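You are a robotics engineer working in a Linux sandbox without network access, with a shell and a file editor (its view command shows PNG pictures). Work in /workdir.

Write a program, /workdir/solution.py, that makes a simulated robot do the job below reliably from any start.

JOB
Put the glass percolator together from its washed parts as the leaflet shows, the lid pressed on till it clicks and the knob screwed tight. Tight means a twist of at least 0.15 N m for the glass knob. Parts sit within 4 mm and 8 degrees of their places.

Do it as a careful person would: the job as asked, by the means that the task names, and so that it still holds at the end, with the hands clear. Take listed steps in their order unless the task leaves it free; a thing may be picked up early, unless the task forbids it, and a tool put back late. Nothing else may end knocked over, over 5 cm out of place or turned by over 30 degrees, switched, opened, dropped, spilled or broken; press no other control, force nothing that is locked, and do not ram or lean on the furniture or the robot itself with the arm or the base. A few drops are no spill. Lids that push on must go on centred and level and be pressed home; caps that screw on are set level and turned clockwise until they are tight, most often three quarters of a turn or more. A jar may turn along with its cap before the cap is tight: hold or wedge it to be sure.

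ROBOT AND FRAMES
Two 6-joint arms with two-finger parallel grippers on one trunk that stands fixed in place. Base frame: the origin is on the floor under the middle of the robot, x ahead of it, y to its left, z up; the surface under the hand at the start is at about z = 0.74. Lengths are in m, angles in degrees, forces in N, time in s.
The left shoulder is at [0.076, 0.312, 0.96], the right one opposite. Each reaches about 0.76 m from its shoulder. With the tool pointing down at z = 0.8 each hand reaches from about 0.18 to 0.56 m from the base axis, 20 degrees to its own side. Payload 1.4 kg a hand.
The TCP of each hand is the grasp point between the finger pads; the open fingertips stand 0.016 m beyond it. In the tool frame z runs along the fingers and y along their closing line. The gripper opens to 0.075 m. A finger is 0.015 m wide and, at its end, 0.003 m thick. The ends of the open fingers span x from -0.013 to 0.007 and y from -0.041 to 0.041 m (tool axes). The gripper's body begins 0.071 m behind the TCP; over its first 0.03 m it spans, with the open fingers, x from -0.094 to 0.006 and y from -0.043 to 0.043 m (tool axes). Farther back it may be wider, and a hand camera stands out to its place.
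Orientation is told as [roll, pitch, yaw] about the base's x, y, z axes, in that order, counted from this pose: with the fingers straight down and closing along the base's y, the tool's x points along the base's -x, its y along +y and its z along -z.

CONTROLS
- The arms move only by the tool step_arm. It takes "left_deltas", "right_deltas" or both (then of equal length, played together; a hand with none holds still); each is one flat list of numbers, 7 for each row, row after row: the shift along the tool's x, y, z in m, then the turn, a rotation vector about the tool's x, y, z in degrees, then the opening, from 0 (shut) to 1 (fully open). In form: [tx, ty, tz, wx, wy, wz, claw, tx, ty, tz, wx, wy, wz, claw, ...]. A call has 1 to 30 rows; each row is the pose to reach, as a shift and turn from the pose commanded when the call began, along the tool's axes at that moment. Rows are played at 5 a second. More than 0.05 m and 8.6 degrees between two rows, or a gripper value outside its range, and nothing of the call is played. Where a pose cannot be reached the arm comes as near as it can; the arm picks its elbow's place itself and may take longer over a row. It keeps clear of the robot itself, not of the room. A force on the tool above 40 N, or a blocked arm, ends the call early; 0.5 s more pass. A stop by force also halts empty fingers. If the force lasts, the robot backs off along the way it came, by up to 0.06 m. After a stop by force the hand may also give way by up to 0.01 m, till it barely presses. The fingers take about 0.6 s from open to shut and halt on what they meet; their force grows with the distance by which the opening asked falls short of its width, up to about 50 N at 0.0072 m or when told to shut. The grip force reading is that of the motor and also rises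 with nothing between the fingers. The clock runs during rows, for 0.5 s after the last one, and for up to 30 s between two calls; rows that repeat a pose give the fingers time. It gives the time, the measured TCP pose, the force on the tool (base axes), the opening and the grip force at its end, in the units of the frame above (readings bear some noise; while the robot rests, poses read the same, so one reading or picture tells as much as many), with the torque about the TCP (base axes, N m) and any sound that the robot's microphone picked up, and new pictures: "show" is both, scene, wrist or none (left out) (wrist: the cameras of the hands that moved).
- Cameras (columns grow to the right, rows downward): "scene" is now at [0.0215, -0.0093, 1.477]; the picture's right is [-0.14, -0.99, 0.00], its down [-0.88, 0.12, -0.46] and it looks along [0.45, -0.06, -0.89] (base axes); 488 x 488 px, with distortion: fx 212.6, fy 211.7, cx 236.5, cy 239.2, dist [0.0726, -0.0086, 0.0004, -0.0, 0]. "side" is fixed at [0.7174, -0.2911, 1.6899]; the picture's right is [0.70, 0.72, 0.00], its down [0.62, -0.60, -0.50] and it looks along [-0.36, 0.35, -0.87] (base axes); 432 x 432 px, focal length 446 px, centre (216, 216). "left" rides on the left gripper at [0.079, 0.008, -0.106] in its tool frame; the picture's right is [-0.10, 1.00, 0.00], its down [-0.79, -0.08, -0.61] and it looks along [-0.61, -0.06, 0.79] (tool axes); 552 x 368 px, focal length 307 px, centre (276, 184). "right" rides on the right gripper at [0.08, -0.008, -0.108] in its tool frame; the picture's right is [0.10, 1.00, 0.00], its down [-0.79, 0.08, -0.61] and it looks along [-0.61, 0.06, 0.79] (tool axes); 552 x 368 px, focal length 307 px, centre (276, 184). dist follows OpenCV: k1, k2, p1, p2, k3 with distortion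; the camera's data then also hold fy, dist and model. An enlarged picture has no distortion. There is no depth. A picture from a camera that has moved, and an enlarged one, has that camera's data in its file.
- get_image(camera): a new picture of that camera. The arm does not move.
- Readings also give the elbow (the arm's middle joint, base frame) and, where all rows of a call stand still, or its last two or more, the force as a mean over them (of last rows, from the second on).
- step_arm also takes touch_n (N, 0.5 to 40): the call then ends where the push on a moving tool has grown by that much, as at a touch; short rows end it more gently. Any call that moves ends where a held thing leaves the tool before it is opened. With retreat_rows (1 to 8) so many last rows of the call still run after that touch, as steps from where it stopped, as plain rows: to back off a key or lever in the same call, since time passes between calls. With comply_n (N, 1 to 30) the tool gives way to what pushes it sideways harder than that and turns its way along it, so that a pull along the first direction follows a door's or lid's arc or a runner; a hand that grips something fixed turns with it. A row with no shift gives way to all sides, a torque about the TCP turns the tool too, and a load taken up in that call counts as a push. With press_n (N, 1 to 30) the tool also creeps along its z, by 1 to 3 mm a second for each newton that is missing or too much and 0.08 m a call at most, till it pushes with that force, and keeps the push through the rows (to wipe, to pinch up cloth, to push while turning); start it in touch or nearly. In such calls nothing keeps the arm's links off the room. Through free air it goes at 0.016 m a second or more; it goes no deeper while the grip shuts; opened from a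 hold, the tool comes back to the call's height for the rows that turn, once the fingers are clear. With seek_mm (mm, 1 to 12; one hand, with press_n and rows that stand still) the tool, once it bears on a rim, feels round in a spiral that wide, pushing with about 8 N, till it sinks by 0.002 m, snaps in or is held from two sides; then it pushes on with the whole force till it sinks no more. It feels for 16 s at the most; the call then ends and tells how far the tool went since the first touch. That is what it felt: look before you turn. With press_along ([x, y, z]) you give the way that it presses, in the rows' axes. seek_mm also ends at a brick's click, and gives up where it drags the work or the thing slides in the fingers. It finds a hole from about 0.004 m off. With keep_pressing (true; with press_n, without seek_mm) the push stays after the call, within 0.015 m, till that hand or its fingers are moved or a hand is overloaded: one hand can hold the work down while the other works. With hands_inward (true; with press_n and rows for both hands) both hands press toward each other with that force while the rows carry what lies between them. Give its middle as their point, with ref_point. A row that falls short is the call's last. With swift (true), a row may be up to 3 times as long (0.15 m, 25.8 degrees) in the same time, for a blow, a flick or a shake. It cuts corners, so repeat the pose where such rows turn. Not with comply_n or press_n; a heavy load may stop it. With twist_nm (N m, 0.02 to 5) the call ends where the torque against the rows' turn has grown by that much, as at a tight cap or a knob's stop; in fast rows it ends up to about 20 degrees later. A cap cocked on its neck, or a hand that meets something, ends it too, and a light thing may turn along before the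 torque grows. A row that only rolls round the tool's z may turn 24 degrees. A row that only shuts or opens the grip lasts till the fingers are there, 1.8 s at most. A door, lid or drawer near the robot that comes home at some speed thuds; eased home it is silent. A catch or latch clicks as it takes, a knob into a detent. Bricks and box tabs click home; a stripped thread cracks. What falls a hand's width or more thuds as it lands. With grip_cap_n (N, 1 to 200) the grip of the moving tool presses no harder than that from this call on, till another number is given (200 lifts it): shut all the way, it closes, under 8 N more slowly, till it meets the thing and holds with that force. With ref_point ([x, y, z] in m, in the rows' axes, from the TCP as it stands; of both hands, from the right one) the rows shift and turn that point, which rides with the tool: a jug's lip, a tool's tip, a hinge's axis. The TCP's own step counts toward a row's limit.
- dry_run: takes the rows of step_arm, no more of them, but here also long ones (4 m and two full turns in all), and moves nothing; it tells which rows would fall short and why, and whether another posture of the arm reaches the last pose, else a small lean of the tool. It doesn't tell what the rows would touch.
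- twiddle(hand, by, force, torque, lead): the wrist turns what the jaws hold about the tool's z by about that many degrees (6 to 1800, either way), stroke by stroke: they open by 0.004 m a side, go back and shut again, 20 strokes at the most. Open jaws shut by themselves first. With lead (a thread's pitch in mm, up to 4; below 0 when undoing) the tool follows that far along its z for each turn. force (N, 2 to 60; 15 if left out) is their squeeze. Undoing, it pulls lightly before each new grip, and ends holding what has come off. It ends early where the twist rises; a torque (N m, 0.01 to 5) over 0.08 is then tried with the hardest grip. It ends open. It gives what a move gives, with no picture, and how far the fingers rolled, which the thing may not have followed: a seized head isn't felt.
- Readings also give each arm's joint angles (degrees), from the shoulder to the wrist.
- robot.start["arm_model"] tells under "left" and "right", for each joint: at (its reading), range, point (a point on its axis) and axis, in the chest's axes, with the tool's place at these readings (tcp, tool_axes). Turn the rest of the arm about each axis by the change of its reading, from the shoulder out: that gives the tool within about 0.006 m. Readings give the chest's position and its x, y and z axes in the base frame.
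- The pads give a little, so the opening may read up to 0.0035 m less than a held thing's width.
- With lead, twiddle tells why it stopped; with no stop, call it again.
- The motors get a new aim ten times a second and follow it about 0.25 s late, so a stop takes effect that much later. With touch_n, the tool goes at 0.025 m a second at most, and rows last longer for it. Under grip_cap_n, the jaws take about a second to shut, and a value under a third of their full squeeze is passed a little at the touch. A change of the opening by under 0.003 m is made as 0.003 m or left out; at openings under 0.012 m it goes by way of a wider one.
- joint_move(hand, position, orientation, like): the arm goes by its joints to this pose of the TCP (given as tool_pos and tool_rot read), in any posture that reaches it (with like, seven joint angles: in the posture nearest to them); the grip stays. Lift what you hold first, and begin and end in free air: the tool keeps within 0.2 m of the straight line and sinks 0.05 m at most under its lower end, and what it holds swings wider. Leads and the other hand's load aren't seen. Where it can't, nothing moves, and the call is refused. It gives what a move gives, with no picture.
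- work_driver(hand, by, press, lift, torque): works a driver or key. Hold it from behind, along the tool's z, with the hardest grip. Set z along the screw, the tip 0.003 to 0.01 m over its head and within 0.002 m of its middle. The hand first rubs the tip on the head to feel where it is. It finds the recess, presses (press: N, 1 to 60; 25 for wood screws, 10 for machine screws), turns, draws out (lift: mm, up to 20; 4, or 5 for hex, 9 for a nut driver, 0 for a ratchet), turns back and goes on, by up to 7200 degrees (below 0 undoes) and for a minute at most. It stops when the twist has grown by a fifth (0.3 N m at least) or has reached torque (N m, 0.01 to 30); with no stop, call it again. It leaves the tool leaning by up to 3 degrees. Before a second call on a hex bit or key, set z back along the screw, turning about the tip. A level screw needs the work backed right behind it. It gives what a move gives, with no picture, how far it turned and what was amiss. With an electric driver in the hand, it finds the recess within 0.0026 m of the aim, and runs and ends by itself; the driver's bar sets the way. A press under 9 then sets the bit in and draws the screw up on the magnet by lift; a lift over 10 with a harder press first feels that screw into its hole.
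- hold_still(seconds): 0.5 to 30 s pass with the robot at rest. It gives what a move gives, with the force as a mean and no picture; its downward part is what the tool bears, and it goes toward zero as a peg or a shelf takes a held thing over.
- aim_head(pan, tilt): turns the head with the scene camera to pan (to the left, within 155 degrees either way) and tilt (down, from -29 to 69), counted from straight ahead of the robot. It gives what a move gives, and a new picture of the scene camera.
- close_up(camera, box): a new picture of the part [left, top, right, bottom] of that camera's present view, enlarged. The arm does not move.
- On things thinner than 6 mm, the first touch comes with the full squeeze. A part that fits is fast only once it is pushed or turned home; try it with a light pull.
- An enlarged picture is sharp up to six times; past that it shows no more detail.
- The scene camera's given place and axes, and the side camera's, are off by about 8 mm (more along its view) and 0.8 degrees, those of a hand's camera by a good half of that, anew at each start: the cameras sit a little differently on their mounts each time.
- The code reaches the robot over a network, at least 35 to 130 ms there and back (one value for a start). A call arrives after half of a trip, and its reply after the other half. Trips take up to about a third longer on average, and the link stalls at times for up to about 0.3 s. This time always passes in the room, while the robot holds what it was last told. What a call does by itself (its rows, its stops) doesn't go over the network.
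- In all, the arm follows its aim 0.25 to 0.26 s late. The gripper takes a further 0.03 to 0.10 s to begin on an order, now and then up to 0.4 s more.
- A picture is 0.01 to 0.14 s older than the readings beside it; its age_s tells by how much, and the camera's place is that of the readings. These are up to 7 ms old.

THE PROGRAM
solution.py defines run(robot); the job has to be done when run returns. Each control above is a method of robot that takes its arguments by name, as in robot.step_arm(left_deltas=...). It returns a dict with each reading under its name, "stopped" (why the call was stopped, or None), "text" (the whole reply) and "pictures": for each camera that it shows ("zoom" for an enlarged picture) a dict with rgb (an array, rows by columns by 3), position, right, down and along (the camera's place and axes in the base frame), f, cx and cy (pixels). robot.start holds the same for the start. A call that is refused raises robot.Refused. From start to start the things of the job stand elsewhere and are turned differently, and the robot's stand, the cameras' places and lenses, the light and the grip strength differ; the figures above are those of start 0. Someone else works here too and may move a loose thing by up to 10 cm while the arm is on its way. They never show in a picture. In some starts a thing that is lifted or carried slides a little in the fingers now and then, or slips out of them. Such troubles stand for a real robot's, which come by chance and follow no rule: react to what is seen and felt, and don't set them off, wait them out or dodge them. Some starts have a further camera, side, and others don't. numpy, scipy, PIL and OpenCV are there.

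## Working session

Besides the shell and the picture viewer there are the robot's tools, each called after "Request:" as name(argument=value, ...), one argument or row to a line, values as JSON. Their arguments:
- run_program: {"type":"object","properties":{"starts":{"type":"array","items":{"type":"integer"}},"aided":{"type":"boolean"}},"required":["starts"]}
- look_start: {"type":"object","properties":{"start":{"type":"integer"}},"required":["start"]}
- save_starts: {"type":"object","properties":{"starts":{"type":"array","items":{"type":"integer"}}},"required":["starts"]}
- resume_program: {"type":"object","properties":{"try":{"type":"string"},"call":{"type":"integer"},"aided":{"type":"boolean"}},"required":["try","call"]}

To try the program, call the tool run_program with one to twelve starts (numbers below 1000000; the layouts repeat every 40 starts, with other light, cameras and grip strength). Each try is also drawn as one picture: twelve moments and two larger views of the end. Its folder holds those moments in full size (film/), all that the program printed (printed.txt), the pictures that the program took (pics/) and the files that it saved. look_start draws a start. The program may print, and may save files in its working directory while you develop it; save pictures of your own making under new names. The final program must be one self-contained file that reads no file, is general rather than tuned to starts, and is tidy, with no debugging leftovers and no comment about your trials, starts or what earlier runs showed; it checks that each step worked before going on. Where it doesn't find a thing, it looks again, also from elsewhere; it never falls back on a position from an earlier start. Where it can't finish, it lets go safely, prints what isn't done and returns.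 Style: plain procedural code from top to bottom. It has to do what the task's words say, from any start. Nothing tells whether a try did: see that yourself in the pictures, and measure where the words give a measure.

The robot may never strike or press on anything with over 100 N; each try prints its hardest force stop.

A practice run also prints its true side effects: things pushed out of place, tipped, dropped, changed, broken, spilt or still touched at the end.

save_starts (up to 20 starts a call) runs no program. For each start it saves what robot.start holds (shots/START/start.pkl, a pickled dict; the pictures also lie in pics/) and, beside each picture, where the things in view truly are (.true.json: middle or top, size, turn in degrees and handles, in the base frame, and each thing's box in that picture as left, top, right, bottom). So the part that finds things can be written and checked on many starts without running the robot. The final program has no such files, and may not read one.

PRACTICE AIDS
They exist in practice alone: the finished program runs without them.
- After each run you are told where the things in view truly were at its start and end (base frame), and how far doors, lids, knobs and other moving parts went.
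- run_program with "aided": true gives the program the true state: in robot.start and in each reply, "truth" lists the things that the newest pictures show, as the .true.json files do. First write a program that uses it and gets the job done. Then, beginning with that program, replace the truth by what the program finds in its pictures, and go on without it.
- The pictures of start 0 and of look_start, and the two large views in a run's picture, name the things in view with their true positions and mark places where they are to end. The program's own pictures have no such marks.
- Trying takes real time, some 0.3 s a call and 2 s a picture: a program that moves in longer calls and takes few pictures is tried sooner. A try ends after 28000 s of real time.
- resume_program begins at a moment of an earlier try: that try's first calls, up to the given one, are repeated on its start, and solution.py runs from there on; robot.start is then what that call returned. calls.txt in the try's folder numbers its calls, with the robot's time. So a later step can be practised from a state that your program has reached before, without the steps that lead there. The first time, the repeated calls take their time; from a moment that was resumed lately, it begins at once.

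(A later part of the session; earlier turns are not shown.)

```bash
cd /workdir && cat src/c_plan.py src/e_eye.py src/i_knob.py
```

```text
# ---------------------------------------------------------------- keeping clear

# Balls (x, y, z, radius in mm, tool frame) that fill one finger, y counted from its pad, and the hand.
FINGER_BALLS = np.array([[-10, 2, 12, 4], [-3, 2, 12, 4], [3, 2, 12, 4], [0, 4, 0, 7], [-10, 4, 0, 7], [-19, 4, 0, 7],
                         [-3, 7, -18, 10], [-18, 7, -18, 10], [-33, 7, -18, 10], [-8, 11, -42, 14], [-32, 11, -42, 14],
                         [-56, 11, -42, 14], [-82, 12, -55, 13]]) / 1000
HAND_BALLS = np.array([[x, y, -82, 25] for x in (-73, -44, -15) for y in (-25, 25)]
                      + [[-44, 0, -120, 35], [-44, 0, -160, 35], [10, 0, -110, 12], [45, 0, -110, 12], [83, 0, -116, 22]]) / 1000
PLATFORM = np.array([[-0.2, -0.43, 0.798], [0.155, 0.43, 0.848]])
BOARD = np.array([[-0.085, -0.032, 0], [0.085, 0.032, 0.014]])
BLOCKS = 0.05


def body_balls(arm, q, gap, held=None):
    """Centres and radii of the balls that fill the hand, what it holds, and the arm from the elbow on."""
    pose, _, points = forward(arm, q)
    finger = FINGER_BALLS + [0, gap / 2, 0, 0]
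    own = np.vstack([finger, finger * [1, -1, 1, 1], HAND_BALLS] + ([] if held is None else [held]))
    wrist, elbow, bend = carry(pose, np.array([[-0.044, 0, -0.165]]))[..., 0, :], points[..., 2, :], points[..., 3, :]
    links = [wrist + (points[..., 4, :] - wrist) * share for share in (0, 0.9, 1.8)]
    links += [bend + (elbow - bend) * share for share in (0, 0.25, 0.5, 0.75)]
    return np.concatenate([carry(pose, own[:, :3]), np.stack(links, -2)], -2), np.r_[own[:, 3], np.full(len(links), 0.04)]


def part_balls(name, pose):
    """Balls that fill a part at this pose."""
    radius, height = SIZE[name]
    size = min(height / 2, radius, 0.008)
    rim = [[*(level(a)[:2] * (radius - size)), size, size] for a in range(0, 360, 30)]
    balls = np.array(rim + [[0, 0, z, size] for z in np.arange(size, height, 0.015)])
    return np.c_[carry(pose, balls[:, :3]), balls[:, 3]]


def posts(world, skip=()):
    """What stands on the table, as upright cylinders: x, y, radius and the height of the top."""
    out = [[0.0, 0.0, 0.0, 0.0]]
    for name, pose in world["parts"].items():
        radius, height = SIZE[name]
        if name in skip:
            continue
        if name == POT:
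            top = 0.181 if KNOB in world["stack"] else 0.158 if LID in world["stack"] else 0.147
            out += [[*pose[:2, 3], radius, pose[2, 3] + 0.142], [*pose[:2, 3], 0.02, pose[2, 3] + top]]
        elif name == STEM and pose[2, 2] > 0.9:
            out += [[*pose[:2, 3], 0.008, pose[2, 3] + height], [*pose[:2, 3], radius, pose[2, 3] + 0.015]]
        else:
            ends = carry(pose, np.outer(np.linspace(0, height, 5), UP))
            out += [[x, y, radius, z + radius * np.hypot(*pose[:2, 2])] for x, y, z in ends[0 if pose[2, 2] < 0.9 else 4:]]
    if POT in world["parts"]:
        pot = world["parts"][POT]
        for reach, radius, top in ((0.06, 0.012, 0.122), (0.082, 0.014, 0.122), (-0.06, 0.014, 0.135)):
            out.append([*carry(pot, np.array([reach, 0, 0]))[:2], radius, TABLE + top])
    return np.array(out)


def box_corners(box):
    return box[np.indices((2, 2, 2)).reshape(3, -1).T, np.arange(3)]


def box_distance(points, low, high):
    beyond = np.maximum(low - points, points - high)
    return np.linalg.norm(np.maximum(beyond, 0), axis=-1) + np.minimum(beyond.max(-1), 0)


def post_distance(points, stand):
    aside = np.linalg.norm(points[..., None, :2] - stand[:, :2], axis=-1) - stand[:, 2]
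    above = points[..., None, 2] - stand[:, 3]
    return (np.hypot(np.maximum(aside, 0), np.maximum(above, 0)) + np.minimum(np.maximum(aside, above), 0)).min(-1)


def clearance(world, arm, q, gap, held=None, skip=(), mind_other=False):
    """For each set of joint angles the least distance to the things on the table and to the robot itself."""
    centres, radii = body_balls(arm, q, gap, held)
    other, own = arm["other"], carry(np.linalg.inv(arm["drift"]), centres)
    trunk = np.array([[0, 0, 0.05, 1.6], [*arm["base"][:2], 0.047, 1.01], [*other["base"][:2], 0.05, 1.25]])
    room = np.minimum(post_distance(own, trunk), box_distance(own, *PLATFORM)) - world["margin"]
    room = np.minimum(room, post_distance(centres, posts(world, skip)))
    for pose, low, high in world["boxes"]:
        room = np.minimum(room, box_distance(carry(np.linalg.inv(pose), centres), low, high))
    # The table is no hindrance to the fingers and what they hold.
    rest = np.r_[np.zeros(2 * len(FINGER_BALLS)), np.ones(len(HAND_BALLS)), np.zeros(0 if held is None else len(held)), np.ones(7)]
    room = np.minimum(room, centres[..., 2] - TABLE + 0.04 * (1 - rest))
    if world["board"] is not None:
        on_board = any(world["parts"][name][2, 3] > TABLE + 0.01 for name in skip if name in world["parts"])
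        above = box_distance(carry(np.linalg.inv(world["board"]), centres), *BOARD)
        room = np.minimum(room, above + 0.04 * (1 - rest) * on_board)
    if mind_other:
        far, far_radii = (x[2 * len(FINGER_BALLS) - 1:] for x in body_balls(other, joints(other), other["gap"]))
        room = np.minimum(room, (np.linalg.norm(centres[..., None, :] - far, axis=-1) - far_radii - 0.02).min(-1))
    return (room - radii).min(-1)


def crowding(room):
    """The cost of having only so much room."""
    return np.where(room > -0.004, (np.maximum(0.02 - room, 0) / 0.008) ** 2, np.inf)


def load(arm):
    return None if arm["held"] is None else part_balls(arm["held"], arm["grasp"])


def raised(arm, q, heights, reaches):
    """Postures above this one: at each height, and drawn in to each reach."""
    pose = forward(arm, q)[0]
    out = pose[:3, 3] - arm["base"]
    goals = [frame(pose[:3, :3], np.r_[arm["base"][:2] + out[:2] * min(1, reach / np.hypot(*out[:2])), max(z, pose[2, 3])])
             for z in heights for reach in reaches]
    return inverse(arm, np.array(goals), q)[0]


def travel(world, arm, goal, gap=None, skip=()):
    """Move to these joint angles by the shortest of some ways that keeps clear of everything."""
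    gap = arm["gap"] if gap is None else gap
    width = arm["opening"] if arm["held"] else max(gap, arm["opening"])
    start = joints(arm)
    heights, reaches = (0.82, 0.87, 0.92, 0.97, 1.02, 1.06), (0.8, 0.42, 0.3)
    ups, downs = raised(arm, start, heights, reaches), raised(arm, goal, heights, reaches)
    ways = [[start, start, goal, goal]] + [[start, a, b, goal] for a, b in zip(ups, downs)]
    ways += [[start, a, goal, goal] for a in ups] + [[start, start, b, goal] for b in downs]
    ways = np.array(ways)
    samples = np.concatenate([np.linspace(ways[:, k], ways[:, k + 1], n) for k, n in enumerate((8, 24, 8))])
    tips = forward(arm, samples)[0][..., :3, 3]
    length = np.linalg.norm(np.diff(tips, axis=0), axis=-1).sum(0)
    best, best_cost = None, np.inf
    for k in np.argsort(length):
        if length[k] > best_cost:
            break
        room = clearance(world, arm, samples[:, k], width, load(arm), skip, True)
        ends = [room[i] + 0.25 * np.linalg.norm(tips[:, k] - tips[i, k], axis=1) for i in (0, -1)]
        lack = np.maximum(np.minimum(np.minimum(*ends), 0.035) - room, 0).max()
        if length[k] + 40 * lack < best_cost:
            best, best_cost, best_lack = ways[k], length[k] + 40 * lack, lack
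    if best_lack > 0.025:
        raise Trouble("there is no clear way for the %s arm" % arm["hand"])
    glide(arm, best[1:], gap)


def park(world, arm):
    """Fold the arm away to its own side, out of the head camera's view."""
    side = 1 if arm["hand"] == "left" else -1
    goal = frame(attitude(75 * side, 0), np.r_[(arm["base"] + 0.2 * level(75 * side))[:2], 0.99])
    q = inverse(arm, goal)[0]
    if np.abs(q - joints(arm)).max() > 8:
        travel(world, arm, q)



# ---------------------------------------------------------------- seeing with the hands

def snap(arm, points, margin):
    """An enlarged picture from the hand's camera that takes in these points and so much round them."""
    lens, size, tool = arm["lens"], arm["lens"]["size"], tool_pose(arm)
    uv, depth = project(dict(lens, camera=tool @ arm["mount"]), points)
    pad = margin * lens["f"] / max(depth.min(), 0.05)
    low, high = np.clip(uv.min(0) - pad, 0, size), np.clip(uv.max(0) + pad, 0, size)
    half = size * np.clip(((high - low) / size).max(), 0.17, 0.99) / 2
    middle = np.clip((low + high) / 2, half, size - half)
    reply = arm["robot"].close_up(camera=arm["hand"], box=np.r_[middle - half, middle + half].tolist())
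    return hand_picture(reply["pictures"]["zoom"], arm)


def finger_model(gap):
    edges = []
    for corners in both_fingers(FINGER_OUTLINE, gap):
        for a, b in zip(corners, corners[1:]):
            points = np.linspace(a, b, int(np.linalg.norm(b - a) ** 0.7) + 3)[1:-1]
            edges.append(np.c_[points, np.tile(np.r_[unit(b - a), 0, 0], (len(points), 1))])
    return model([0, 0, 0, 0], *edges)


def find_mount(arm):
    """Find where the camera truly sits on the hand from the outlines of the fingers. Gives how well they fit."""
    mounts = []
    for gap in (0.025, 0.06):
        set_gap(arm, gap)
        fingers, tool = finger_model(arm["opening"]), tool_pose(arm)
        pic = snap(arm, carry(tool, fingers["at"]), 0.01)
        pic["hulls"], pic["free"][:] = (), True
        pose = locate(fingers, [tool], pic, 0.012, 0.01, 8, tilt=0.4)[0]
        pose, score, _ = fit(fingers, pose, [pic], (0.004, 0.004, 0.004, 0.3, 0.3, 0.3), tool, (3, 2, 2))
        mounts.append((score, np.linalg.inv(pose) @ pic["camera"]))
    score, mount = max(mounts, key=lambda x: x[0])
    if score > 0.4:
        arm["mount"] = mount
    return score


def error_effect(arm, q, at):
    """How each of the arm's errors shifts a point that rides with the tool (mm) and tilts it (degrees)."""
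    _, axes, points = forward(arm, q)
    effect = jacobian(np.vstack([axes, np.eye(3)[:2]]), np.vstack([points, arm["base"], arm["base"]]), at)
    return np.c_[np.vstack([1000 * effect[:3], np.degrees(effect[3:5])]), np.eye(5, 3)]


def correct(arm, effect, miss, noise):
    """One step of a Kalman filter on the arm's errors. A miss that is far too large is left out."""
    spread = effect @ arm["doubt"] @ effect.T + noise
    use = np.abs(miss) < 3.5 * np.sqrt(np.diag(spread))
    use[:2] = use[:2].all()
    gain = arm["doubt"] @ effect[use].T @ np.linalg.inv(spread[use][:, use])
    arm["error"] = arm["error"] + gain @ miss[use]
    arm["doubt"] = arm["doubt"] - gain @ effect[use] @ arm["doubt"]
    rot = turn(np.radians(np.r_[arm["error"][6:8], 0]))
    arm["drift"] = frame(rot, arm["base"] - rot @ arm["base"] + arm["error"][8:] / 1000)


def ready_arm(arm):
    """What is known before the arm has seen anything: it sags, and its hand is turned more than it is shifted."""
    shot = arm["robot"].start["pictures"][arm["hand"]]
    arm["lens"] = {"f": shot["f"], "centre": np.array([shot["cx"], shot["cy"]]), "size": np.array(shot["rgb"].shape[1::-1], float)}
    arm["mount"] = np.linalg.inv(tool_pose(arm)) @ camera_of(shot)
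    arm["error"][7] = -1.0
    arm["doubt"] = np.diag(np.square([0.7, 0.3, 0.3, 2.0, 1.3, 2.0, 0.25, 0.5, 25, 25, 15]))
    at = np.r_[arm["base"][:2] * 0.7 + [0.36, 0], 0.8]
    effect = error_effect(arm, inverse(arm, frame(attitude(0, -20), at))[0], at)[:3]
    correct(arm, effect, [0, 0, -3.7] - effect @ arm["error"], np.diag(np.square([16, 16, 4])))


def unsure(arm, at):
    """How far aside from a known point of the table the hand may truly be."""
    effect = error_effect(arm, joints(arm), at)[:2]
    return 0.012 + 2.3 * np.sqrt(np.linalg.eigvalsh(effect @ arm["doubt"] @ effect.T).max()) / 1000


def learn(arm, seen, cov, known, within=3):
    """Correct the arm's errors by a thing that is known to stand upright there, within so many mm.
    Gives its pose as seen after that."""
    in_tool = np.linalg.inv(tool_pose(arm)) @ seen
    miss = np.r_[1000 * (known - seen[:3, 3]), np.degrees(np.cross(seen[:3, 2], UP)[:2])]
    scale = np.r_[1000, 1000, 1000, np.degrees([1, 1])]
    noise = 4 * cov[:5, :5] * np.outer(scale, scale) + np.diag(np.square([within, within, 0.8, 0.35, 0.35]))
    arm["doubt"] = arm["doubt"] + np.diag(np.square([0, 0, 0, 0.08, 0.08, 0.08, 0, 0, 0.4, 0.4, 0.2]))
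    correct(arm, error_effect(arm, joints(arm), seen[:3, 3]), miss, noise)
    return tool_pose(arm) @ in_tool


# ---------------------------------------------------------------- screwing the knob tight

TIGHT, MOST_TURN = 0.15, 1700
LIGHT_PRESS, HARD_PRESS = 16, 27


def twist(arm, by, force):
    """Turn the held knob clockwise about the vertical while pressing on it. Gives the torque that this took."""
    start, middle = tool_pose(arm), carry(arm["grasp"], UP * 0.01)
    centre = carry(start, middle)
    turns = turn(np.outer(np.radians(np.linspace(0, by, 4)[1:]), -UP))
    shove(arm, frame(turns, centre - turns @ centre) @ start, middle, force)
    now, reply = tool_pose(arm), arm["reply"]
    lever = now[:3, 3] - carry(now, middle)
    return (reply[arm["hand"] + "_torque"] + np.cross(lever, reply.get(arm["hand"] + "_mean force", arm["force"])))[2]


def grip_knob(world, arm, yaw, pitch):
    """Turn the open hand round the knob to that yaw and grip it."""
    height = PLACE[KNOB][1] - 0.002
    now = heading(tool_pose(arm)[:3, 1]) - 90
    yaws = np.linspace(yaw + (now - yaw + 180) % 360 - 180, yaw, 8)
    glide(arm, inverse(arm, grip_pose(KNOB, world["parts"][POT][:3, 3] + UP * (height + 0.003), yaws, pitch), joints(arm), 1.0)[0], pace=0.8)
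    see_pot(world, arm, 0.006)
    at = world["parts"][POT][:3, 3] + UP * height
    settle(arm, PAD, carry(grip_pose(KNOB, at, yaw, pitch), PAD), 0.001, 0.0012)
    set_gap(arm, 0, grip_cap_n=200)
    send(arm, [arm["aim"]] * 2)
    if arm["opening"] < GRIP[KNOB][0] - 0.007:
        raise Trouble("the knob is not in the fingers")
    arm["grasp"] = np.linalg.inv(tool_pose(arm)) @ upright(at)


def best_stroke(world):
    """The arm and pitch that turn the knob best, and the yaws between which they can."""
    at, strokes = world["parts"][POT][:3, 3] + UP * PLACE[KNOB][1], []
    for arm in world["arms"].values():
        yaws = heading(at - arm["base"]) + YAWS
        for pitch in (-10, -16, -22, -28, -34):
            cost = postures(world, arm, grip_pose(KNOB, at, yaws, pitch), UP * 0.02, wide_gap(KNOB), (POT, KNOB))[1]
            strokes += [(cost[k:k + steps + 1].max() + 6 / steps - pitch / 20, arm, pitch, yaws[k + steps], yaws[k])
                        for steps in (8, 6, 4, 2) for k in range(len(yaws) - steps)]
    best = min(strokes, key=lambda x: x[0])
    if best[0] == np.inf:
        raise Trouble("the hand has no room to turn the knob")
    return best[1:]


def stroke(arm, by, idle, stiff):
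    """Turn the knob by up to so much, step by step, and note the torque of each step as idle or as stiff.
    While the knob is stiff it is pressed hard, so that lid and pot stay put. Gives True once it is tight."""
    force = 0
    while by > 0:
        want, step = (HARD_PRESS, 6.0) if stiff else (LIGHT_PRESS, 12.0)
        if force != want:
            force = want
            press(arm, PAD, force)
        torque = twist(arm, step, force)
        extra = torque - np.median(idle) if len(idle) > 4 else 0.0
        note("twist", KNOB, by=by, torque=torque, extra=extra, force=force)
        by -= step
        if extra > 0.08:
            stiff.append(extra)
        else:
            idle.append(torque)
            stiff.clear()
        if len(stiff) > 3 and np.mean(stiff[-3:]) > TIGHT + 0.05 or len(stiff) > 9 and np.mean(np.sort(stiff)[-4:]) > TIGHT:
            return True
    return False


def screw_knob(world):
    """Run the knob down stroke by stroke till it is tight."""
    arm, pitch, first, last = best_stroke(world)
    note("stroke", KNOB, left=arm["hand"] == "left", pitch=pitch, first=first, last=last)
    park(world, arm["other"])
    at = world["parts"][POT][:3, 3] + UP * PLACE[KNOB][1]
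    come_to_pot(world, arm, [grip_pose(KNOB, at + UP * 0.035, (first + last) / 2, pitch)], wide_gap(KNOB))
    for height in (0.035, 0.004):
        reach(arm, grip_pose(KNOB, world["parts"][POT][:3, 3] + UP * (PLACE[KNOB][1] + height), (first + last) / 2, pitch), pace=0.5)
    idle, stiff, tight = arm["idle"], arm["stiff"], False
    for _ in range(int(MOST_TURN / (first - last))):
        grip_knob(world, arm, first, pitch)
        tight = stroke(arm, first - last, idle, stiff)
        press(arm, PAD, 0)
        set_gap(arm, wide_gap(KNOB))
        if tight or len(stiff) > 30:
            break
    rise(arm, 0.035, pace=0.5)
    if not tight:
        raise Trouble("the knob does not get tight")
    see_pot(world, arm, 0.006)
    above = see_knob(world, arm)
    note("tight", KNOB)
    if above is not None and above > 0.002:
        stiff.clear()
        raise Trouble("the knob is stiff before it is down")
```

```bash
cd /workdir && cat src/j_route.py src/k_main.py
```

```text
# ---------------------------------------------------------------- which hand takes a part where

PLACE_PITCHES = np.array([-10.0, -16, -22, -28, -34, -40])
PITCHES = np.r_[-46, PLACE_PITCHES[::-1], 0, 10, 20, 28, 36]


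def slant_cost(pitch):
    return np.abs(pitch + 22) / 14 + np.maximum(-34 - pitch, 0) / 8


def retry_cost(world, arm, yaws, pitches):
    """The cost of coming at a part in a way that has failed before."""
    return sum(1.5 * np.exp(-((yaws - yaw) / 20) ** 2 - ((pitches - pitch) / 20) ** 2)
               for hand, yaw, pitch in world["failed"] if hand == arm["hand"])


def grip_costs(world, arm, name, at, pitches, yaws=None, stands=True):
    """For a part at each of these points: the best yaw of the hand at each pitch, and its cost."""
    yaws = heading(at - arm["base"])[:, None] + YAWS if yaws is None else np.broadcast_to(yaws, (len(at), len(yaws)))
    goals = grip_pose(name, at[:, None, None], yaws[:, None], pitches[:, None])
    cost = postures(world, arm, goals, stand_off(name, at)[:, None, None], wide_gap(name, stands), (name,))[1]
    if name == RING and world["board"] is not None:
        x, y, _ = np.moveaxis(np.abs(carry(np.linalg.inv(world["board"]), carry(goals, PAD[None])[..., 0, :])), -1, 0)
        cost += 6 * np.maximum(1 - (np.hypot(x - BLOCKS, np.maximum(y - 0.028, 0)) / RING_WALL) ** 2, 0) ** 2
    cost += retry_cost(world, arm, yaws[:, None], pitches[:, None])
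    return np.take_along_axis(yaws, cost.argmin(2), 1), cost.min(2)


def room_on_table(world, name, spots):
    """How far each of these points on the table is from everything but the part itself."""
    stand = posts(world, (name,))
    room = (np.linalg.norm(spots[:, None, :2] - stand[:, :2], axis=2) - stand[:, 2]).min(1)
    if world["board"] is not None:
        room = np.minimum(room, box_distance(carry(np.linalg.inv(world["board"]), spots), *BOARD))
    for pose, low, high in world["boxes"]:
        room = np.minimum(room, box_distance(carry(np.linalg.inv(pose), spots), low, high) - 0.03)
    return room


def place_costs(world, name):
    costs = {hand: np.array([best_place(world, arm, name, pitch)[1] for pitch in PLACE_PITCHES]) + slant_cost(PLACE_PITCHES)
             for hand, arm in world["arms"].items()}
    if min(cost.min() for cost in costs.values()) == np.inf:
        raise Trouble("no hand reaches the pot")
    return costs


def rate_spots(world, name, near):
    """The free places on the table, and for each the cost of taking the part there and on from there into the pot."""
    spots = world["spots"][room_on_table(world, name, world["spots"]) > SIZE[name][0] + 0.03]
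    places = place_costs(world, name)
    onward = np.full(len(spots), np.inf)
    for hand, arm in world["arms"].items():
        best = np.argsort(places[hand] + 0.01 * slant_cost(PLACE_PITCHES))[:2] if places[hand].min() < np.inf else [2]
        cost = grip_costs(world, arm, name, spots, PLACE_PITCHES[best])[1]
        onward = np.minimum(onward, (cost + np.minimum(places[hand][best], 12)).min(1))
    if onward.min(initial=np.inf) == np.inf:
        raise Trouble("there is no room to set the %s down" % name)
    return spots[onward < np.inf], (onward + 1.5 * np.linalg.norm(spots - near, axis=1))[onward < np.inf]


def best_spot(world, arm, name, pitch, spots, onward):
    """The cost of setting the part down at the best of these places, and that place with the hand's yaw and pitch there."""
    yaws, cost = (x[:, 0] for x in grip_costs(world, arm, name, spots, np.array([pitch])))
    k = (cost + onward).argmin()
    return cost[k] + onward[k], (spots[k], yaws[k], pitch)


def moves_standing(world, name):
    """The ways to take a standing part: into the pot or, where that is awkward, first to a better place."""
    at, places = world["parts"][name][:3, 3], place_costs(world, name)
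    takes = [(arm, *(x[0] for x in grip_costs(world, arm, name, at[None], PITCHES))) for arm in world["arms"].values()]
    moves = [(cost[PITCHES == pitch][0] + onward, arm, yaws[PITCHES == pitch][0], pitch, None)
             for arm, yaws, cost in takes for pitch, onward in zip(PLACE_PITCHES, places[arm["hand"]])]
    if min(move[0] for move in moves) > 2.5:
        spots, onward = rate_spots(world, name, at)
        for arm, yaws, cost in takes:
            cost = cost + slant_cost(PITCHES) + 1
            for k in np.argsort(cost)[:min(2, np.isfinite(cost).sum())]:
                value, goal = best_spot(world, arm, name, PITCHES[k], spots, onward)
                moves.append((cost[k] + value, arm, yaws[k], PITCHES[k], goal))
    return moves


def moves_tipped(world, name):
    """The ways to take a part that has tipped over: to turn it up, or first to lay it where there is room for that."""
    pose, (rests, _, _, askew) = world["parts"][name], TIPPED[name]
    at, tilt, moves = foot(name, pose), angle_between(pose[:3, 2], UP), []
    spots, onward = rate_spots(world, name, at)
    flat = tilt > 170
    for arm in world["arms"].values():
        for way in (1, -1):
            along = None if flat else heading(way * pose[:3, 2])[None]
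            yaws, cost = (x[0] for x in grip_costs(world, arm, name, at[None], PITCHES, along, False))
            for sign in (1, -1) if flat or name in (SPRING, COLLAR) else (way,):
                wanted = PITCHES - sign * (tilt - 90 * flat)
                pitches = np.clip(wanted, PITCHES[0], PITCHES[-1])
                total = cost + np.where(np.abs(wanted - pitches) < askew, 4 * np.abs(wanted - pitches) / askew, np.inf)
                for k in np.argsort(total)[:min(2, np.isfinite(total).sum())]:
                    value, goal = best_spot(world, arm, name, pitches[k], spots, onward)
                    moves.append((total[k] + value, arm, yaws[k], PITCHES[k], goal))
            k = (cost + slant_cost(PITCHES)).argmin()
            if cost[k] < np.inf:
                roomy = 20 + 20 * np.abs(np.hypot(*(spots - arm["base"])[:, :2].T) - 0.42)
                value, goal = best_spot(world, arm, name, PITCHES[k], spots, roomy)
                moves.append((cost[k] + value, arm, yaws[k], PITCHES[k], goal))
    return moves


def summit(name, pose):
    """The point on top of the part, above its heart."""
    return np.r_[carry(pose, heart(name))[:2], pose[2, 3] - lowest(name, -pose[:3, :3])]


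def drag_plan(world, name):
    """The best way to slide the part toward the middle of the table: the arm, the tool's turn, the point of the
    shut fingertips that bears on the part, and the shift."""
    top, plans = summit(name, world["parts"][name]), []
    shifts = np.vstack([length * level(np.arange(0, 360, 15)) for length in (0.04, 0.06, 0.085)])
    room = room_on_table(world, name, (top * [1, 1, 0] + UP * TABLE + np.linspace(0, shifts, 8)).reshape(-1, 3)).reshape(8, -1)
    gain = np.hypot(*(top - [0.4, 0, 0])[:2]) - np.hypot(*(top + shifts - [0.4, 0, 0]).T[:2])
    worth = 80 * gain - crowding(room[2:].min(0) - min(SIZE[name][0], room[0, 0]))
    shifts, worth = shifts[np.argsort(-worth)[:6]], np.sort(worth)[::-1][:6]
    corners = np.vstack(both_fingers(FINGER_BODIES[0][4:], 0)) / 1000
    for arm in world["arms"].values():
        bearing = heading(top - arm["base"])
        for lean in (-35, -20, 0, 30, 40, 46, 52, 58):
            rots = turn(level(bearing - 90) * np.radians(lean)) @ attitude(bearing + YAWS, 0)
            weights = np.exp(-rots[:, 2] @ corners.T / 0.001)
            tips = weights @ corners / weights.sum(1, keepdims=True)
            goals = frame(rots, top - (rots @ tips[..., None])[..., 0])
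            cost = postures(world, arm, shifted(goals, np.vstack([0 * UP, shifts])[:, None]), 0.04 * UP, 0.0, (name,))[1]
            rails = carry(goals, np.array(RAILS) / 1000)[..., 2].min(1) - TABLE
            cost = cost[0] + cost[1:] + crowding(rails) - worth[:, None] + retry_cost(world, arm, bearing + YAWS, -lean)
            k, j = np.unravel_index(cost.argmin(), cost.shape)
            plans.append((cost[k, j], arm, rots[j], tips[j], shifts[k], (arm["hand"], bearing + YAWS[j], -lean)))
    best = min(plans, key=lambda x: x[0])
    if best[0] == np.inf or worth[0] < 0:
        if name in world["rough"]:
            world["not at"].append((name, world["parts"][name][:3, 3]))
        raise Trouble("no hand can take the %s where it is" % name)
    world["failed"].append(best[5])
    note("route", name, drag=best[0], left=best[1]["hand"] == "left", how=np.array(best[5][1:]), shift=best[4])
    return best[1:5]


def drag(world, name):
    """Slide a part that no hand can take to where one can, with the shut fingertips pressed lightly on its top."""
    arm, rot, tip, shift = drag_plan(world, name)
    pose = world["parts"][name]
    park(world, arm["other"])
    above = frame(rot, summit(name, pose) + 0.04 * UP - rot @ tip)
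    travel(world, arm, vantage(world, arm, [above], carry(pose, MODELS[name]["at"][::9]), unsure(arm, pose[:3, 3]) / 2, 0.002), 0.002)
    pose = sight(world, arm, name)
    for height in (0.02, 0.008):
        reach(arm, frame(rot, summit(name, pose) + height * UP - rot @ tip), pace=0.5)
        pose = sight_again(arm, name, pose)
    settle(arm, tip, summit(name, pose) + 0.005 * UP, 0.002, 0.004)
    reach(arm, frame(rot, summit(name, pose) - 0.003 * UP - rot @ tip), pace=0.3, free=False)
    press(arm, tip, 4)
    note("touch", name)
    start = tool_pose(arm)
    shove(arm, shifted(start, np.linspace(0 * UP, shift, 16)[1:]), tip, 5)
    note("dragged", name)
    press(arm, tip, 0)
    world["parts"][name] = shifted(pose, (carry(tool_pose(arm), tip) - carry(start, tip)) * [1, 1, 0])
    world["rough"].add(name)
    rise(arm, 0.04, pace=0.5)


def route(world, name):
    """The next move for a part on the table: the arm, its yaw and pitch to take it with, and where it goes.
    That is None for the pot; else it is a point on the table, with the hand's yaw and pitch there.
    Gives None where no hand can take the part."""
    tipped = name in TIPPED and not standing(world["parts"][name])
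    best = min(moves_tipped(world, name) if tipped else moves_standing(world, name), key=lambda x: x[0], default=[np.inf])
    if best[0] == np.inf:
        return None
    note("route", name, cost=best[0], left=best[1]["hand"] == "left", yaw=best[2], pitch=best[3], goal=np.r_[best[4][0], best[4][1:]] if best[4] else 0)
    return best[1:]


# ---------------------------------------------------------------- the job

MOST_TROUBLES = 8


def back_off(world):
    """Bring both hands up clear of the work, and note it if a part has left the fingers."""
    for arm in world["arms"].values():
        if not arm["held"] and arm["gap"] < arm["opening"] - 0.002:
            set_gap(arm, arm["opening"] + 0.01)
        centres, radii = body_balls(arm, joints(arm), arm["opening"], load(arm))
        by = TABLE + 0.18 - (centres[:, 2] - radii).min()
        if by > 0:
            goal = shifted(tool_pose(arm), stand_off(None, tool_pose(arm)[:3, 3]) * [1, 1, 0])
            rises = inverse(arm, shifted(goal, np.outer(np.linspace(0, by, 9)[1:], UP)), joints(arm), 1.0)[0]
            glide(arm, rises, pace=0.5)
        if arm["blocked"]:
            take_up_aim(arm)
            world["margin"] += 0.003
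        if arm["held"] and arm["opening"] < 0.001:
            let_go(arm, 0.03)


def search_areas(world):
    """The patches of the table to search, each with an arm and poses for it to look from. First come the places that
    the head camera cannot see: behind the pot, and along the robot's own body."""
    for arm in world["arms"].values() if POT in world["parts"] else ():
        middle = world["parts"][POT][:3, 3] * [1.26, 1.26, 1]
        out = heading(middle - arm["base"])
        goals = [frame(turn(level(out - 90) * np.radians(lean)) @ attitude(out + yaw, 0),
                       middle + 0.22 * UP - lean / 220 * level(out) - 0.04 * level(out + yaw))
                 for lean in (0, 20, 35) for yaw in (0, 40, -40, 80, -80)]
        yield arm, goals, middle + 0.04 * level(np.array([180, 120, 240, 60, 300, 0]) + out)
    for x in (0.155, 0.38):
        for y in (0.16, 0.44, -0.16, -0.44):
            goals = [frame(attitude(0, pitch), [x + ahead, y, 0.94]) for pitch in (15, 0) for ahead in (0.07, 0.1)]
            corners = np.array([[x + dx, y + dy, TABLE] for dy in (-0.15, 0, 0.15) for dx in (0, 0.13)])
            yield world["arms"]["left" if y > 0 else "right"], goals, corners


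def hand_views(world):
    """Look at the table with the hands, patch by patch."""
    table = world["table"].copy()
    edge, last = np.rint((VIEW_HIGH[0] - np.array([0.26, 0.152])) * VIEW_SCALE).astype(int)
    table[edge:last] = table[edge]
    for arm, goals, corners in search_areas(world):
        gap = None if arm["held"] else 0.01
        try:
            view = vantage(world, arm, goals, corners, 0, gap or arm["opening"])
        except Trouble:
            continue
        park(world, arm["other"])
        travel(world, arm, view, gap)
        yield from_above([snap(arm, points, 0.03) for points in (corners[:4], corners[2:], corners + [0.13, 0, 0])], table)


def fell_into_place(world, name):
    """Look whether a part that has left the fingers above the pot has ended up where it belongs."""
    costs = place_costs(world, name)
    arm = world["arms"][min(costs, key=lambda hand: costs[hand].min())]
    park(world, arm["other"])
    come_to_pot(world, arm, [frame(attitude(*viewpoint(world, arm, name)), world["parts"][POT][:3, 3] + UP * 0.21)], 0.05)
    world["stack"][name] = upright(UP * PLACE[name][2])
    if not in_place(world, arm, name):
        del world["stack"][name]
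    return name in world["stack"]


def search(world, name):
    """Find a part that the head camera does not show: it may be hidden, or have fallen into the pot."""
    if name == world["over pot"] != LID and fell_into_place(world, name):
        return
    spots = []
    for pic in hand_views(world):
        if POT in world["parts"]:
            pic["table"] &= cv2.dilate(covered(pic, POT, world["parts"][POT]), disc(0.015)) == 0
        found, taken = find_parts(world, pic, loose_parts(world))
        if name in found:
            spots = [found[name]]
            break
        spots += [upright(at) for at in odd_spots(world, pic, taken, name)[:1]]
    if not spots:
        world["not at"] = []
        raise Trouble("the %s is nowhere to be seen" % name)
    world["parts"][name] = spots[0]
    world["rough"].add(name)


def set_aside(world, arm):
    """Set the held part down on the table, where it will be easy to take again."""
    name, pitch = arm["held"], np.clip(held_pitch(arm), PITCHES[0], PITCHES[-1])
    put_down(world, arm, *best_spot(world, arm, name, pitch, *rate_spots(world, name, tool_pose(arm)[:3, 3]))[1])


def advance(world, name, anew):
    """Make the next move with this part: into the pot, or first to a better place on the table.
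    With anew, a part that is still in the hand is set down to be gripped afresh."""
    for arm in world["arms"].values():
        if arm["held"]:
            awkward = not -45 < held_pitch(arm) < -5 or best_place(world, arm, name, held_pitch(arm))[1] > 6
            return set_aside(world, arm) if anew or awkward else place(world, arm, name)
    if name not in world["parts"]:
        return search(world, name)
    move = route(world, name)
    if move is None:
        return drag(world, name)
    arm, yaw, pitch, goal = move
    park(world, arm["other"])
    if pick(world, arm, name, yaw, pitch):
        return put_down(world, arm, *goal) if goal else place(world, arm, name)


def finish_step(world, name):
    """Go on with one part till it is in its place. After any trouble, back off and look at everything again."""
    troubles = 0
    for _ in range(3 * MOST_TROUBLES):
        try:
            if world["stale"]:
                back_off(world)
                survey(world)
                world["stale"] = False
            if POT not in world["parts"]:
                search(world, POT)
            if name not in world["stack"]:
                advance(world, name, troubles % 2 == 0)
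            if name in world["stack"]:
                return screw_knob(world) if name == KNOB else None
        except Trouble as trouble:
            print("%s: %s" % (name, trouble))
            troubles, world["stale"] = troubles + 1, True
            if troubles == MOST_TROUBLES:
                break
    raise Trouble("the %s could not be fitted" % name)


def clear_hands(world):
    """Set down what is still held, and fold both arms away."""
    for _ in range(3):
        try:
            back_off(world)
            for arm in world["arms"].values():
                if arm["held"]:
                    set_aside(world, arm)
            for arm in world["arms"].values():
                park(world, arm)
            return
        except Trouble as trouble:
            print("while clearing the hands: %s" % trouble)


def new_world(robot):
    """All that is known of the work. parts holds the poses of the pot and the loose parts, and stack those of the
    fitted parts in the pot's frame; rough names the parts whose place is only guessed."""
    arms = {hand: new_arm(robot, hand) for hand in HANDS}
    for hand, other in zip(HANDS, HANDS[::-1]):
        arms[hand]["other"] = arms[other]
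    for arm in arms.values():
        ready_arm(arm)
    return {"robot": robot, "arms": arms, "parts": {}, "stack": {}, "rough": set(), "boxes": [], "board": None,
            "spots": np.zeros((0, 3)), "not at": [], "failed": [], "over pot": None, "margin": 0.016, "stale": True}


def run(robot):
    world, to_do = new_world(robot), list(ORDER)
    try:
        for arm in world["arms"].values():
            find_mount(arm)
        while to_do:
            finish_step(world, to_do[0])
            print("fitted: the %s" % to_do.pop(0))
    except Trouble as trouble:
        print("giving up: %s" % trouble)
    clear_hands(world)
    print("not done: " + ", ".join(to_do) if to_do else "The percolator is put together.")
```

```bash
cd /workdir && cat src/g_pick.py
```

```text
# ---------------------------------------------------------------- taking a part

# The part's width where it is gripped, how high above its underside the fingertips go, and the squeeze in N.
GRIP = {STEM: (0.0078, 0.095, 30), SPRING: (0.013, 0.004, 10), COLLAR: (0.020, 0.0015, 20), BASKET: (0.0124, 0.024, 30),
        FILTER: (0.021, 0.006, 20), PLATE: (0.0176, 0.004, 20), LID: (0.028, 0.0195, 40), RING: (0.0045, -0.005, 12),
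        KNOB: (0.038, 0.004, 30)}
GOOD = {POT: 0.42, STEM: 0.3, SPRING: 0.25, COLLAR: 0.45, BASKET: 0.45, FILTER: 0.55, PLATE: 0.45, LID: 0.45, RING: 0.55, KNOB: 0.35}
# For a part that has tipped over: the tilts at which it rests, where along its axis it is gripped and its width there,
# and from how far askew it falls into the next better rest.
TIPPED = {STEM: ((100,), 0.095, 0.0078, 22), SPRING: ((90,), 0.009, 0.013, 15), COLLAR: ((90,), 0.0045, 0.020, 45),
          BASKET: ((90, 180), 0.018, 0.060, 28), FILTER: ((131, 180), 0.001, 0.053, 65),
          PLATE: ((148, 180), 0.001, 0.059, 72), RING: ((24,), 0, 0.0045, 90), KNOB: ((90, 180), 0.010, 0.038, 25)}
PAD, TIP = np.array([-0.001, 0, 0.011]), FINGER_OUTLINE[2] * [1, 0, 1] / 1000
RING_WALL = 0.0174
POT_BODY = np.array([[0.046, 0], [0.046, 0.13], [0, 0.13]])
YAWS = np.arange(-105, 106, 15.0)


def standing(pose):
    return pose[2, 2] > 0.8


def heart(name):
    """The point on the part's axis round which the most of it lies."""
    return UP * min(SIZE[name][1] / 2, 0.018)


def lowest(name, rot):
    """How far the part reaches down from its origin when it is turned like this."""
    profile = MODELS[name]["profile"] if name != SPRING else np.array([[0.0065, 0], [0.0065, 0.018]])
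    return (profile @ [-np.hypot(*rot[:2, 2]), rot[2, 2]]).min()


def resting(name, at, yaw, tilt):
    """The pose of a part that rests with its heart over that point and its top tilted toward that yaw."""
    rot = Rotation.from_euler("yz", [tilt, yaw], degrees=True).as_matrix()
    return frame(rot, at - np.r_[(rot @ heart(name))[:2], lowest(name, rot)])


def foot(name, pose, yaw=0.0):
    """The point that a grip of the part is reckoned from: the middle of its underside, if it stands."""
    ground = pose[2, 3] + lowest(name, pose[:3, :3])
    if name == RING:
        # On its blocks the ring has room beneath it. It is gripped a little inside of its wall's middle,
        # so that it can only tip toward the far side.
        wall = pose[2, 3] - RING_WALL * level(yaw - 90) @ pose[:3, 2]
        ground = -np.inf if ground > TABLE + 0.016 else ground - 0.0005
        return np.r_[(pose[:3, 3] + 0.001 * level(yaw + 90))[:2], max(wall, ground - GRIP[name][1])]
    if standing(pose) or name not in TIPPED:
        return pose[:3, 3]
    at = carry(pose, UP * TIPPED[name][1])
    return np.r_[at[:2], max(at[2] - 0.007, ground + 0.0015) - GRIP[name][1]]


def grip_pose(name, at, yaw, pitch):
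    """The tool's pose that grips the part when it stands at that point."""
    rot = attitude(yaw, pitch)
    pos = at - rot @ (PAD + [0.002, RING_WALL, 0] if name == RING else PAD)
    pos[..., 2] = at[..., 2] + GRIP[name][1] - (rot[..., 2, :] @ FINGER_OUTLINE[1:3].T / 1000).min(-1)
    return frame(rot, pos)


def wide_gap(name, stands=True):
    return GRIP[name][0] + (0.014 if name in (BASKET, RING) else 0.02) if stands else min(TIPPED[name][2] + 0.02, FULL_GAP)


def stand_off(name, at):
    """From where the hand comes to a part: from above, and from the front where the part is close to the robot."""
    return UP * (0.06 if name == STEM else 0.045) + level(0) * np.clip(0.26 - at[..., :1], 0, 0.04)


def postures(world, arm, goals, away, gap, skip):
    """Joint angles for these tool poses, and a cost for each: it has to be reached, also so far away, with room round it."""
    shape, cost = goals.shape[:-2], np.full(goals.shape[:-2], np.inf)
    q, high = np.zeros(shape + (6,)), np.zeros(shape + (6,))
    ok = np.hypot(*np.moveaxis(carry(goals, np.array([[-0.044, 0, -0.17]]))[..., 0, :2] - arm["base"][:2], -1, 0)) < 0.6
    for poses, out in ((goals, q), (shifted(goals, away), high)):
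        if ok.any():
            out[ok], miss = inverse(arm, poses[ok], None if out is q else q[ok])
            ok[ok] = miss < 0.001
    if ok.any():
        room = np.minimum(clearance(world, arm, q[ok], gap, None, skip), clearance(world, arm, high[ok], gap, None, skip))
        straight = np.maximum(ELBOW[0] + 18 - np.minimum(q[ok][:, 2], high[ok][:, 2]), 0)
        cost[ok] = np.abs(q[ok][:, 5]) / 100 + (straight / 9) ** 2 + crowding(room)
    return q, cost


def vantage(world, arm, goals, points, aside, gap):
    """Joint angles from which the hand's camera takes in these points and so much round them, with few of them behind
    the hand or the pot: for the first of these tool poses that will do, or for one that is farther back or leans less."""
    poses, cost = [], []
    for rank, goal in enumerate(goals):
        for back in (0, 0.025, 0.05, 0.08):
            for lean in (0, 10, 20):
                poses.append(frame(turn(goal[:3, 1] * np.radians(lean)) @ goal[:3, :3], goal[:3, 3] - back * np.cross(goal[:3, 1], UP)))
                cost.append(rank / len(goals) + back / 0.06 + lean / 15)
    q, miss = inverse(arm, np.array(poses))
    around = (points[:, None] + aside * level(np.arange(0, 360, 90))).reshape(-1, 3)
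    own = [carry(arm["grasp"], MODELS[arm["held"]]["at"])] if arm["held"] else []
    hulls = [ConvexHull(corners).equations for corners in hand_bodies(gap) + own]
    for k, pose in enumerate(poses):
        uv = project(dict(arm["lens"], camera=pose @ arm["mount"]), around)[0]
        hidden = np.any([behind_hull(planes, carry(np.linalg.inv(pose), points), arm["mount"][:3, 3]) for planes in hulls], 0)
        if POT in world["parts"]:
            pot = world["parts"][POT][:3, 3]
            hidden |= behind_solid(POT_BODY, points - pot, carry(pose, arm["mount"][:3, 3]) - pot)
        cost[k] += min(np.maximum(np.maximum(-uv, uv - arm["lens"]["size"]), 0).max() / 15, 20) + 12 * hidden.mean() ** 2
    cost += np.minimum(crowding(clearance(world, arm, q, gap, load(arm))), 50) + 1000 * (miss > 0.002)
    if cost.min() > 50:
        raise Trouble("the %s hand has no room to look" % arm["hand"])
    return q[cost.argmin()]


def spun(pose, step):
    return [pose @ frame(turn(UP * np.radians(angle)), np.zeros(3)) for angle in range(0, 360, step)]


def look(arm, name, pose, aside, solids=()):
    """Find the part near that pose in a new picture. Gives its pose, the share of it that was found, and the covariance."""
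    m = MODELS[name]
    pic = snap(arm, carry(pose, m["at"][m["at"][:, 2] > 0.1] if name == POT else m["at"]), aside + 0.003)
    pic["solids"] = solids
    if name == SPRING:
        return locate(m, spun(pose, 30), pic, aside, aside, spin=20)
    found = locate(m, [pose], pic, aside, aside)
    if aside > 0.01 and found[1] < GOOD[name] + 0.15:
        middle = carry(pose, m["at"].mean(0))
        rots = turn(level(np.arange(0, 360, 45)) * np.radians(4))
        again = locate(m, frame(rots, middle - rots @ middle) @ pose, pic, aside, aside, 8)
        return max(found, again, key=lambda x: x[1])
    # Of two fits that are about as good, the one that is nearer to what was expected is kept.
    near = fit(m, pose, [pic], (0.01, 0.01, 0.01, 6, 6, 0.01), reaches=(4, 3, 2, 2))
    return near if near[1] > found[1] - 0.05 else found


def look_tipped(arm, name, at, aside):
    """Find the part near that point where it may have tipped over, at any angle."""
    pic = snap(arm, at[None] + heart(name), aside + max(SIZE[name]))
    poses = [resting(name, at, yaw, tilt) for tilt in TIPPED[name][0]
             for yaw in range(0, 180 if name == SPRING else 360, 360 if tilt == 180 else 5 if name == STEM else 10)]
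    if name == SPRING:
        return locate(MODELS[name], [each for pose in poses for each in spun(pose, 90)], pic, aside, 0, 10, spin=30)
    return locate(MODELS[name], poses, pic, aside, 0, 12)


def reach(arm, goal, **options):
    """Move the tool in a straight line to that pose, or as near to it as the joints allow."""
    now = tool_pose(arm)
    share = np.linspace(0, 1, 2 + int(np.linalg.norm(goal[:3, 3] - now[:3, 3]) / 0.012))[1:, None]
    line = frame(turn(share * turn_of(goal[:3, :3] @ now[:3, :3].T)) @ now[:3, :3], now[:3, 3] + share * (goal[:3, 3] - now[:3, 3]))
    path, miss = inverse(arm, line, joints(arm), 1.0)
    if miss.max() > 0.015:
        raise Trouble("the %s hand does not reach so far" % arm["hand"])
    glide(arm, path, **options)


def rise(arm, by, **options):
    reach(arm, shifted(tool_pose(arm), UP * by), **options)


def settle(arm, point, goal, aside, deep):
    """Bring a point that rides with the tool to the goal, within so much aside and so much in height."""
    for _ in range(3):
        miss = goal - carry(tool_pose(arm), point)
        if np.hypot(*miss[:2]) < aside and abs(miss[2]) < deep:
            break
        tolerance = np.array([aside * 80, deep * 110, 9, aside * 150, 9, 9])
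        creep(arm, way_to(arm, point, goal, [0, 1, 3]), tolerance)


def check_grip(arm):
    """See how the part lies in the fingers."""
    name = arm["held"]
    if arm["opening"] < GRIP[name][0] * 0.6 - 0.002:
        raise Trouble("the %s is not in the fingers" % name)
    pose, score, _ = look(arm, name, tool_pose(arm) @ arm["grasp"], 0.004)
    if score < GOOD[name] + 0.08:
        pose, score, _ = max((pose, score, _), look(arm, name, tool_pose(arm) @ arm["grasp"], 0.02), key=lambda x: x[1])
    if score < GOOD[name] * 0.7:
        raise Trouble("the %s is not to be seen in the fingers" % name)
    arm["grasp"] = np.linalg.inv(tool_pose(arm)) @ pose


def on_table(arm, name, pose):
    """A fit that puts the part well under the table's top has the wrong scale: bring it up along the line of sight."""
    under = TABLE - pose[2, 3] - lowest(name, pose[:3, :3])
    sight = carry(pose, heart(name)) - carry(tool_pose(arm), arm["mount"][:3, 3])
    return shifted(pose, sight * under / sight[2]) if under > 0.011 else pose


def sight(world, arm, name):
    """Find the part from where the hand is about to take it, and note where it stands or lies."""
    pose, rough = world["parts"][name], name in world["rough"]
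    aside = unsure(arm, pose[:3, 3]) + 0.008 * rough
    seen, score, cov = look(arm, name, pose, aside)
    if name in TIPPED and score < GOOD[name] + 0.2 * rough:
        at = carry(pose, heart(name))
        tipped = look_tipped(arm, name, np.r_[at[:2], rests_on(world, None, at)], aside)
        seen, score, cov = tipped if tipped[1] > score + 0.03 else (seen, score, cov)
    if score < GOOD[name]:
        world["not at"].append((name, pose[:3, 3]))
        del world["parts"][name]
        raise Trouble("the %s is not where it was" % name)
    if min(seen[2, 2], pose[2, 2]) > 0.98:
        seen = learn(arm, seen, cov, pose[:3, 3], 12 if rough else 3)
    world["parts"][name] = on_table(arm, name, seen)
    world["rough"].discard(name)
    return world["parts"][name]


def sight_again(arm, name, pose):
    """Find the part from close by. Near the robot its platform may hide half of it."""
    seen, score, _ = look(arm, name, pose, 0.006)
    if score < GOOD[name] + 0.15:
        wider = look(arm, name, pose, 0.015)
        seen, score, _ = wider if wider[1] > score + 0.03 else (seen, score, _)
    if score < GOOD[name] * (0.85 if pose[0, 3] > 0.24 else 0.5):
        raise Trouble("the %s is not under the hand" % name)
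    return on_table(arm, name, seen)


def grip(arm, name, pose):
    """Shut the fingers on the part that is at this pose. They draw it to their middle."""
    set_gap(arm, 0, grip_cap_n=GRIP[name][2])
    send(arm, [arm["aim"]] * 3)
    grasp = np.linalg.inv(tool_pose(arm)) @ pose
    centring = RING_WALL * (name == RING) - carry(grasp, UP * (GRIP[name][1] + 0.006))[1]
    arm["held"], arm["grasp"] = name, shifted(grasp, [0, centring, 0])


def pick(world, arm, name, yaw, pitch):
    """Take the part and lift it. Gives False, with nothing touched, if it turns out to lie otherwise than was thought,
    or too far away."""
    before = world["parts"][name]
    at, gap = foot(name, before, yaw), wide_gap(name, standing(before))
    above = shifted(grip_pose(name, at, yaw, pitch), stand_off(name, at))
    points, wider = carry(before, MODELS[name]["at"][::9]), min(gap + 0.015, FULL_GAP)
    world["failed"].append((arm["hand"], yaw, pitch))
    travel(world, arm, vantage(world, arm, [above], points, unsure(arm, at) / 2, wider), wider)
    seen = sight(world, arm, name)
    if standing(seen) != standing(before) or not standing(seen) and angle_between(seen[:3, 2], before[:3, 2]) > 30:
        world["failed"].pop()
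        return False
    if 0.25 < np.hypot(*seen[:2, 2]) and not standing(seen):
        yaw += (heading(seen[:3, 2]) - yaw + 90) % 180 - 90
    goal = grip_pose(name, foot(name, seen, yaw), yaw, pitch)
    if inverse(arm, goal, joints(arm), 1.0)[1] > 0.002:
        return False
    above = shifted(goal, stand_off(name, at))
    if np.linalg.norm(above - tool_pose(arm)) > 0.2 or np.hypot(*(above - tool_pose(arm))[:2, 3]) > 0.015:
        reach(arm, above)
    for height in (SIZE[name][1] - GRIP[name][1] + 0.005 if standing(seen) else 0.02, 0):
        goal = shifted(grip_pose(name, foot(name, seen, yaw), yaw, pitch), UP * height)
        reach(arm, goal, gap=gap, pace=0.5, free=height > 0)
        if height == 0:
            settle(arm, PAD, carry(goal, PAD), 0.001, 0.003)
        seen = sight_again(arm, name, seen)
    goal = grip_pose(name, foot(name, seen, yaw), yaw, pitch)
    settle(arm, PAD, carry(goal, PAD), 0.001 if name == RING else 0.0015, 0.0015)
    grip(arm, name, seen)
    del world["parts"][name]
    world["not at"], world["over pot"] = [], None
    rise(arm, 0.015, pace=0.5)
    reach(arm, shifted(goal, stand_off(name, at)))
    check_grip(arm)
    world["failed"] = []
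    return True


def let_go(arm, gap):
    set_gap(arm, gap)
    arm["held"] = None


def put_down(world, arm, at, yaw, pitch):
    """Set the held part on the table at that point."""
    name, rot = arm["held"], attitude(yaw, pitch)
    axis = rot @ arm["grasp"][:3, 2]
    if abs(axis[2]) > 0.8:
        askew = turn_of(swing(axis, UP * np.sign(axis[2])))
        rot = turn(askew * min(1, np.radians(5) / np.linalg.norm(askew))) @ rot
    held = frame(rot, np.zeros(3)) @ arm["grasp"]
    low = min(held[2, 3] + lowest(name, held[:3, :3]), (FINGER_OUTLINE @ rot[2]).min() / 1000)
    goal = frame(rot, at - np.r_[carry(held, heart(name))[:2], low])
    travel(world, arm, inverse(arm, shifted(goal, UP * 0.03))[0])
    reach(arm, shifted(goal, UP * -0.003), pace=0.3, free=False)
    note("down", name)
    held = tool_pose(arm) @ arm["grasp"]
    let_go(arm, min(arm["opening"] + (0.014 if name in (BASKET, RING) else 0.02), FULL_GAP))
    tilt = min(angle_between(held[:3, 2], way) for way in ((UP, -UP) if name in (SPRING, COLLAR) else (UP,)))
    rest = 0 if name not in TIPPED or tilt < TIPPED[name][3] + 10 else TIPPED[name][0][0]
    world["parts"][name] = resting(name, np.r_[carry(held, heart(name))[:2], TABLE], heading(held[:3, 2]), rest)
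    world["rough"].add(name)
    rise(arm, max(0.04, TABLE + max(SIZE[name]) + 0.035 - tool_pose(arm)[2, 3]), pace=0.5)
```

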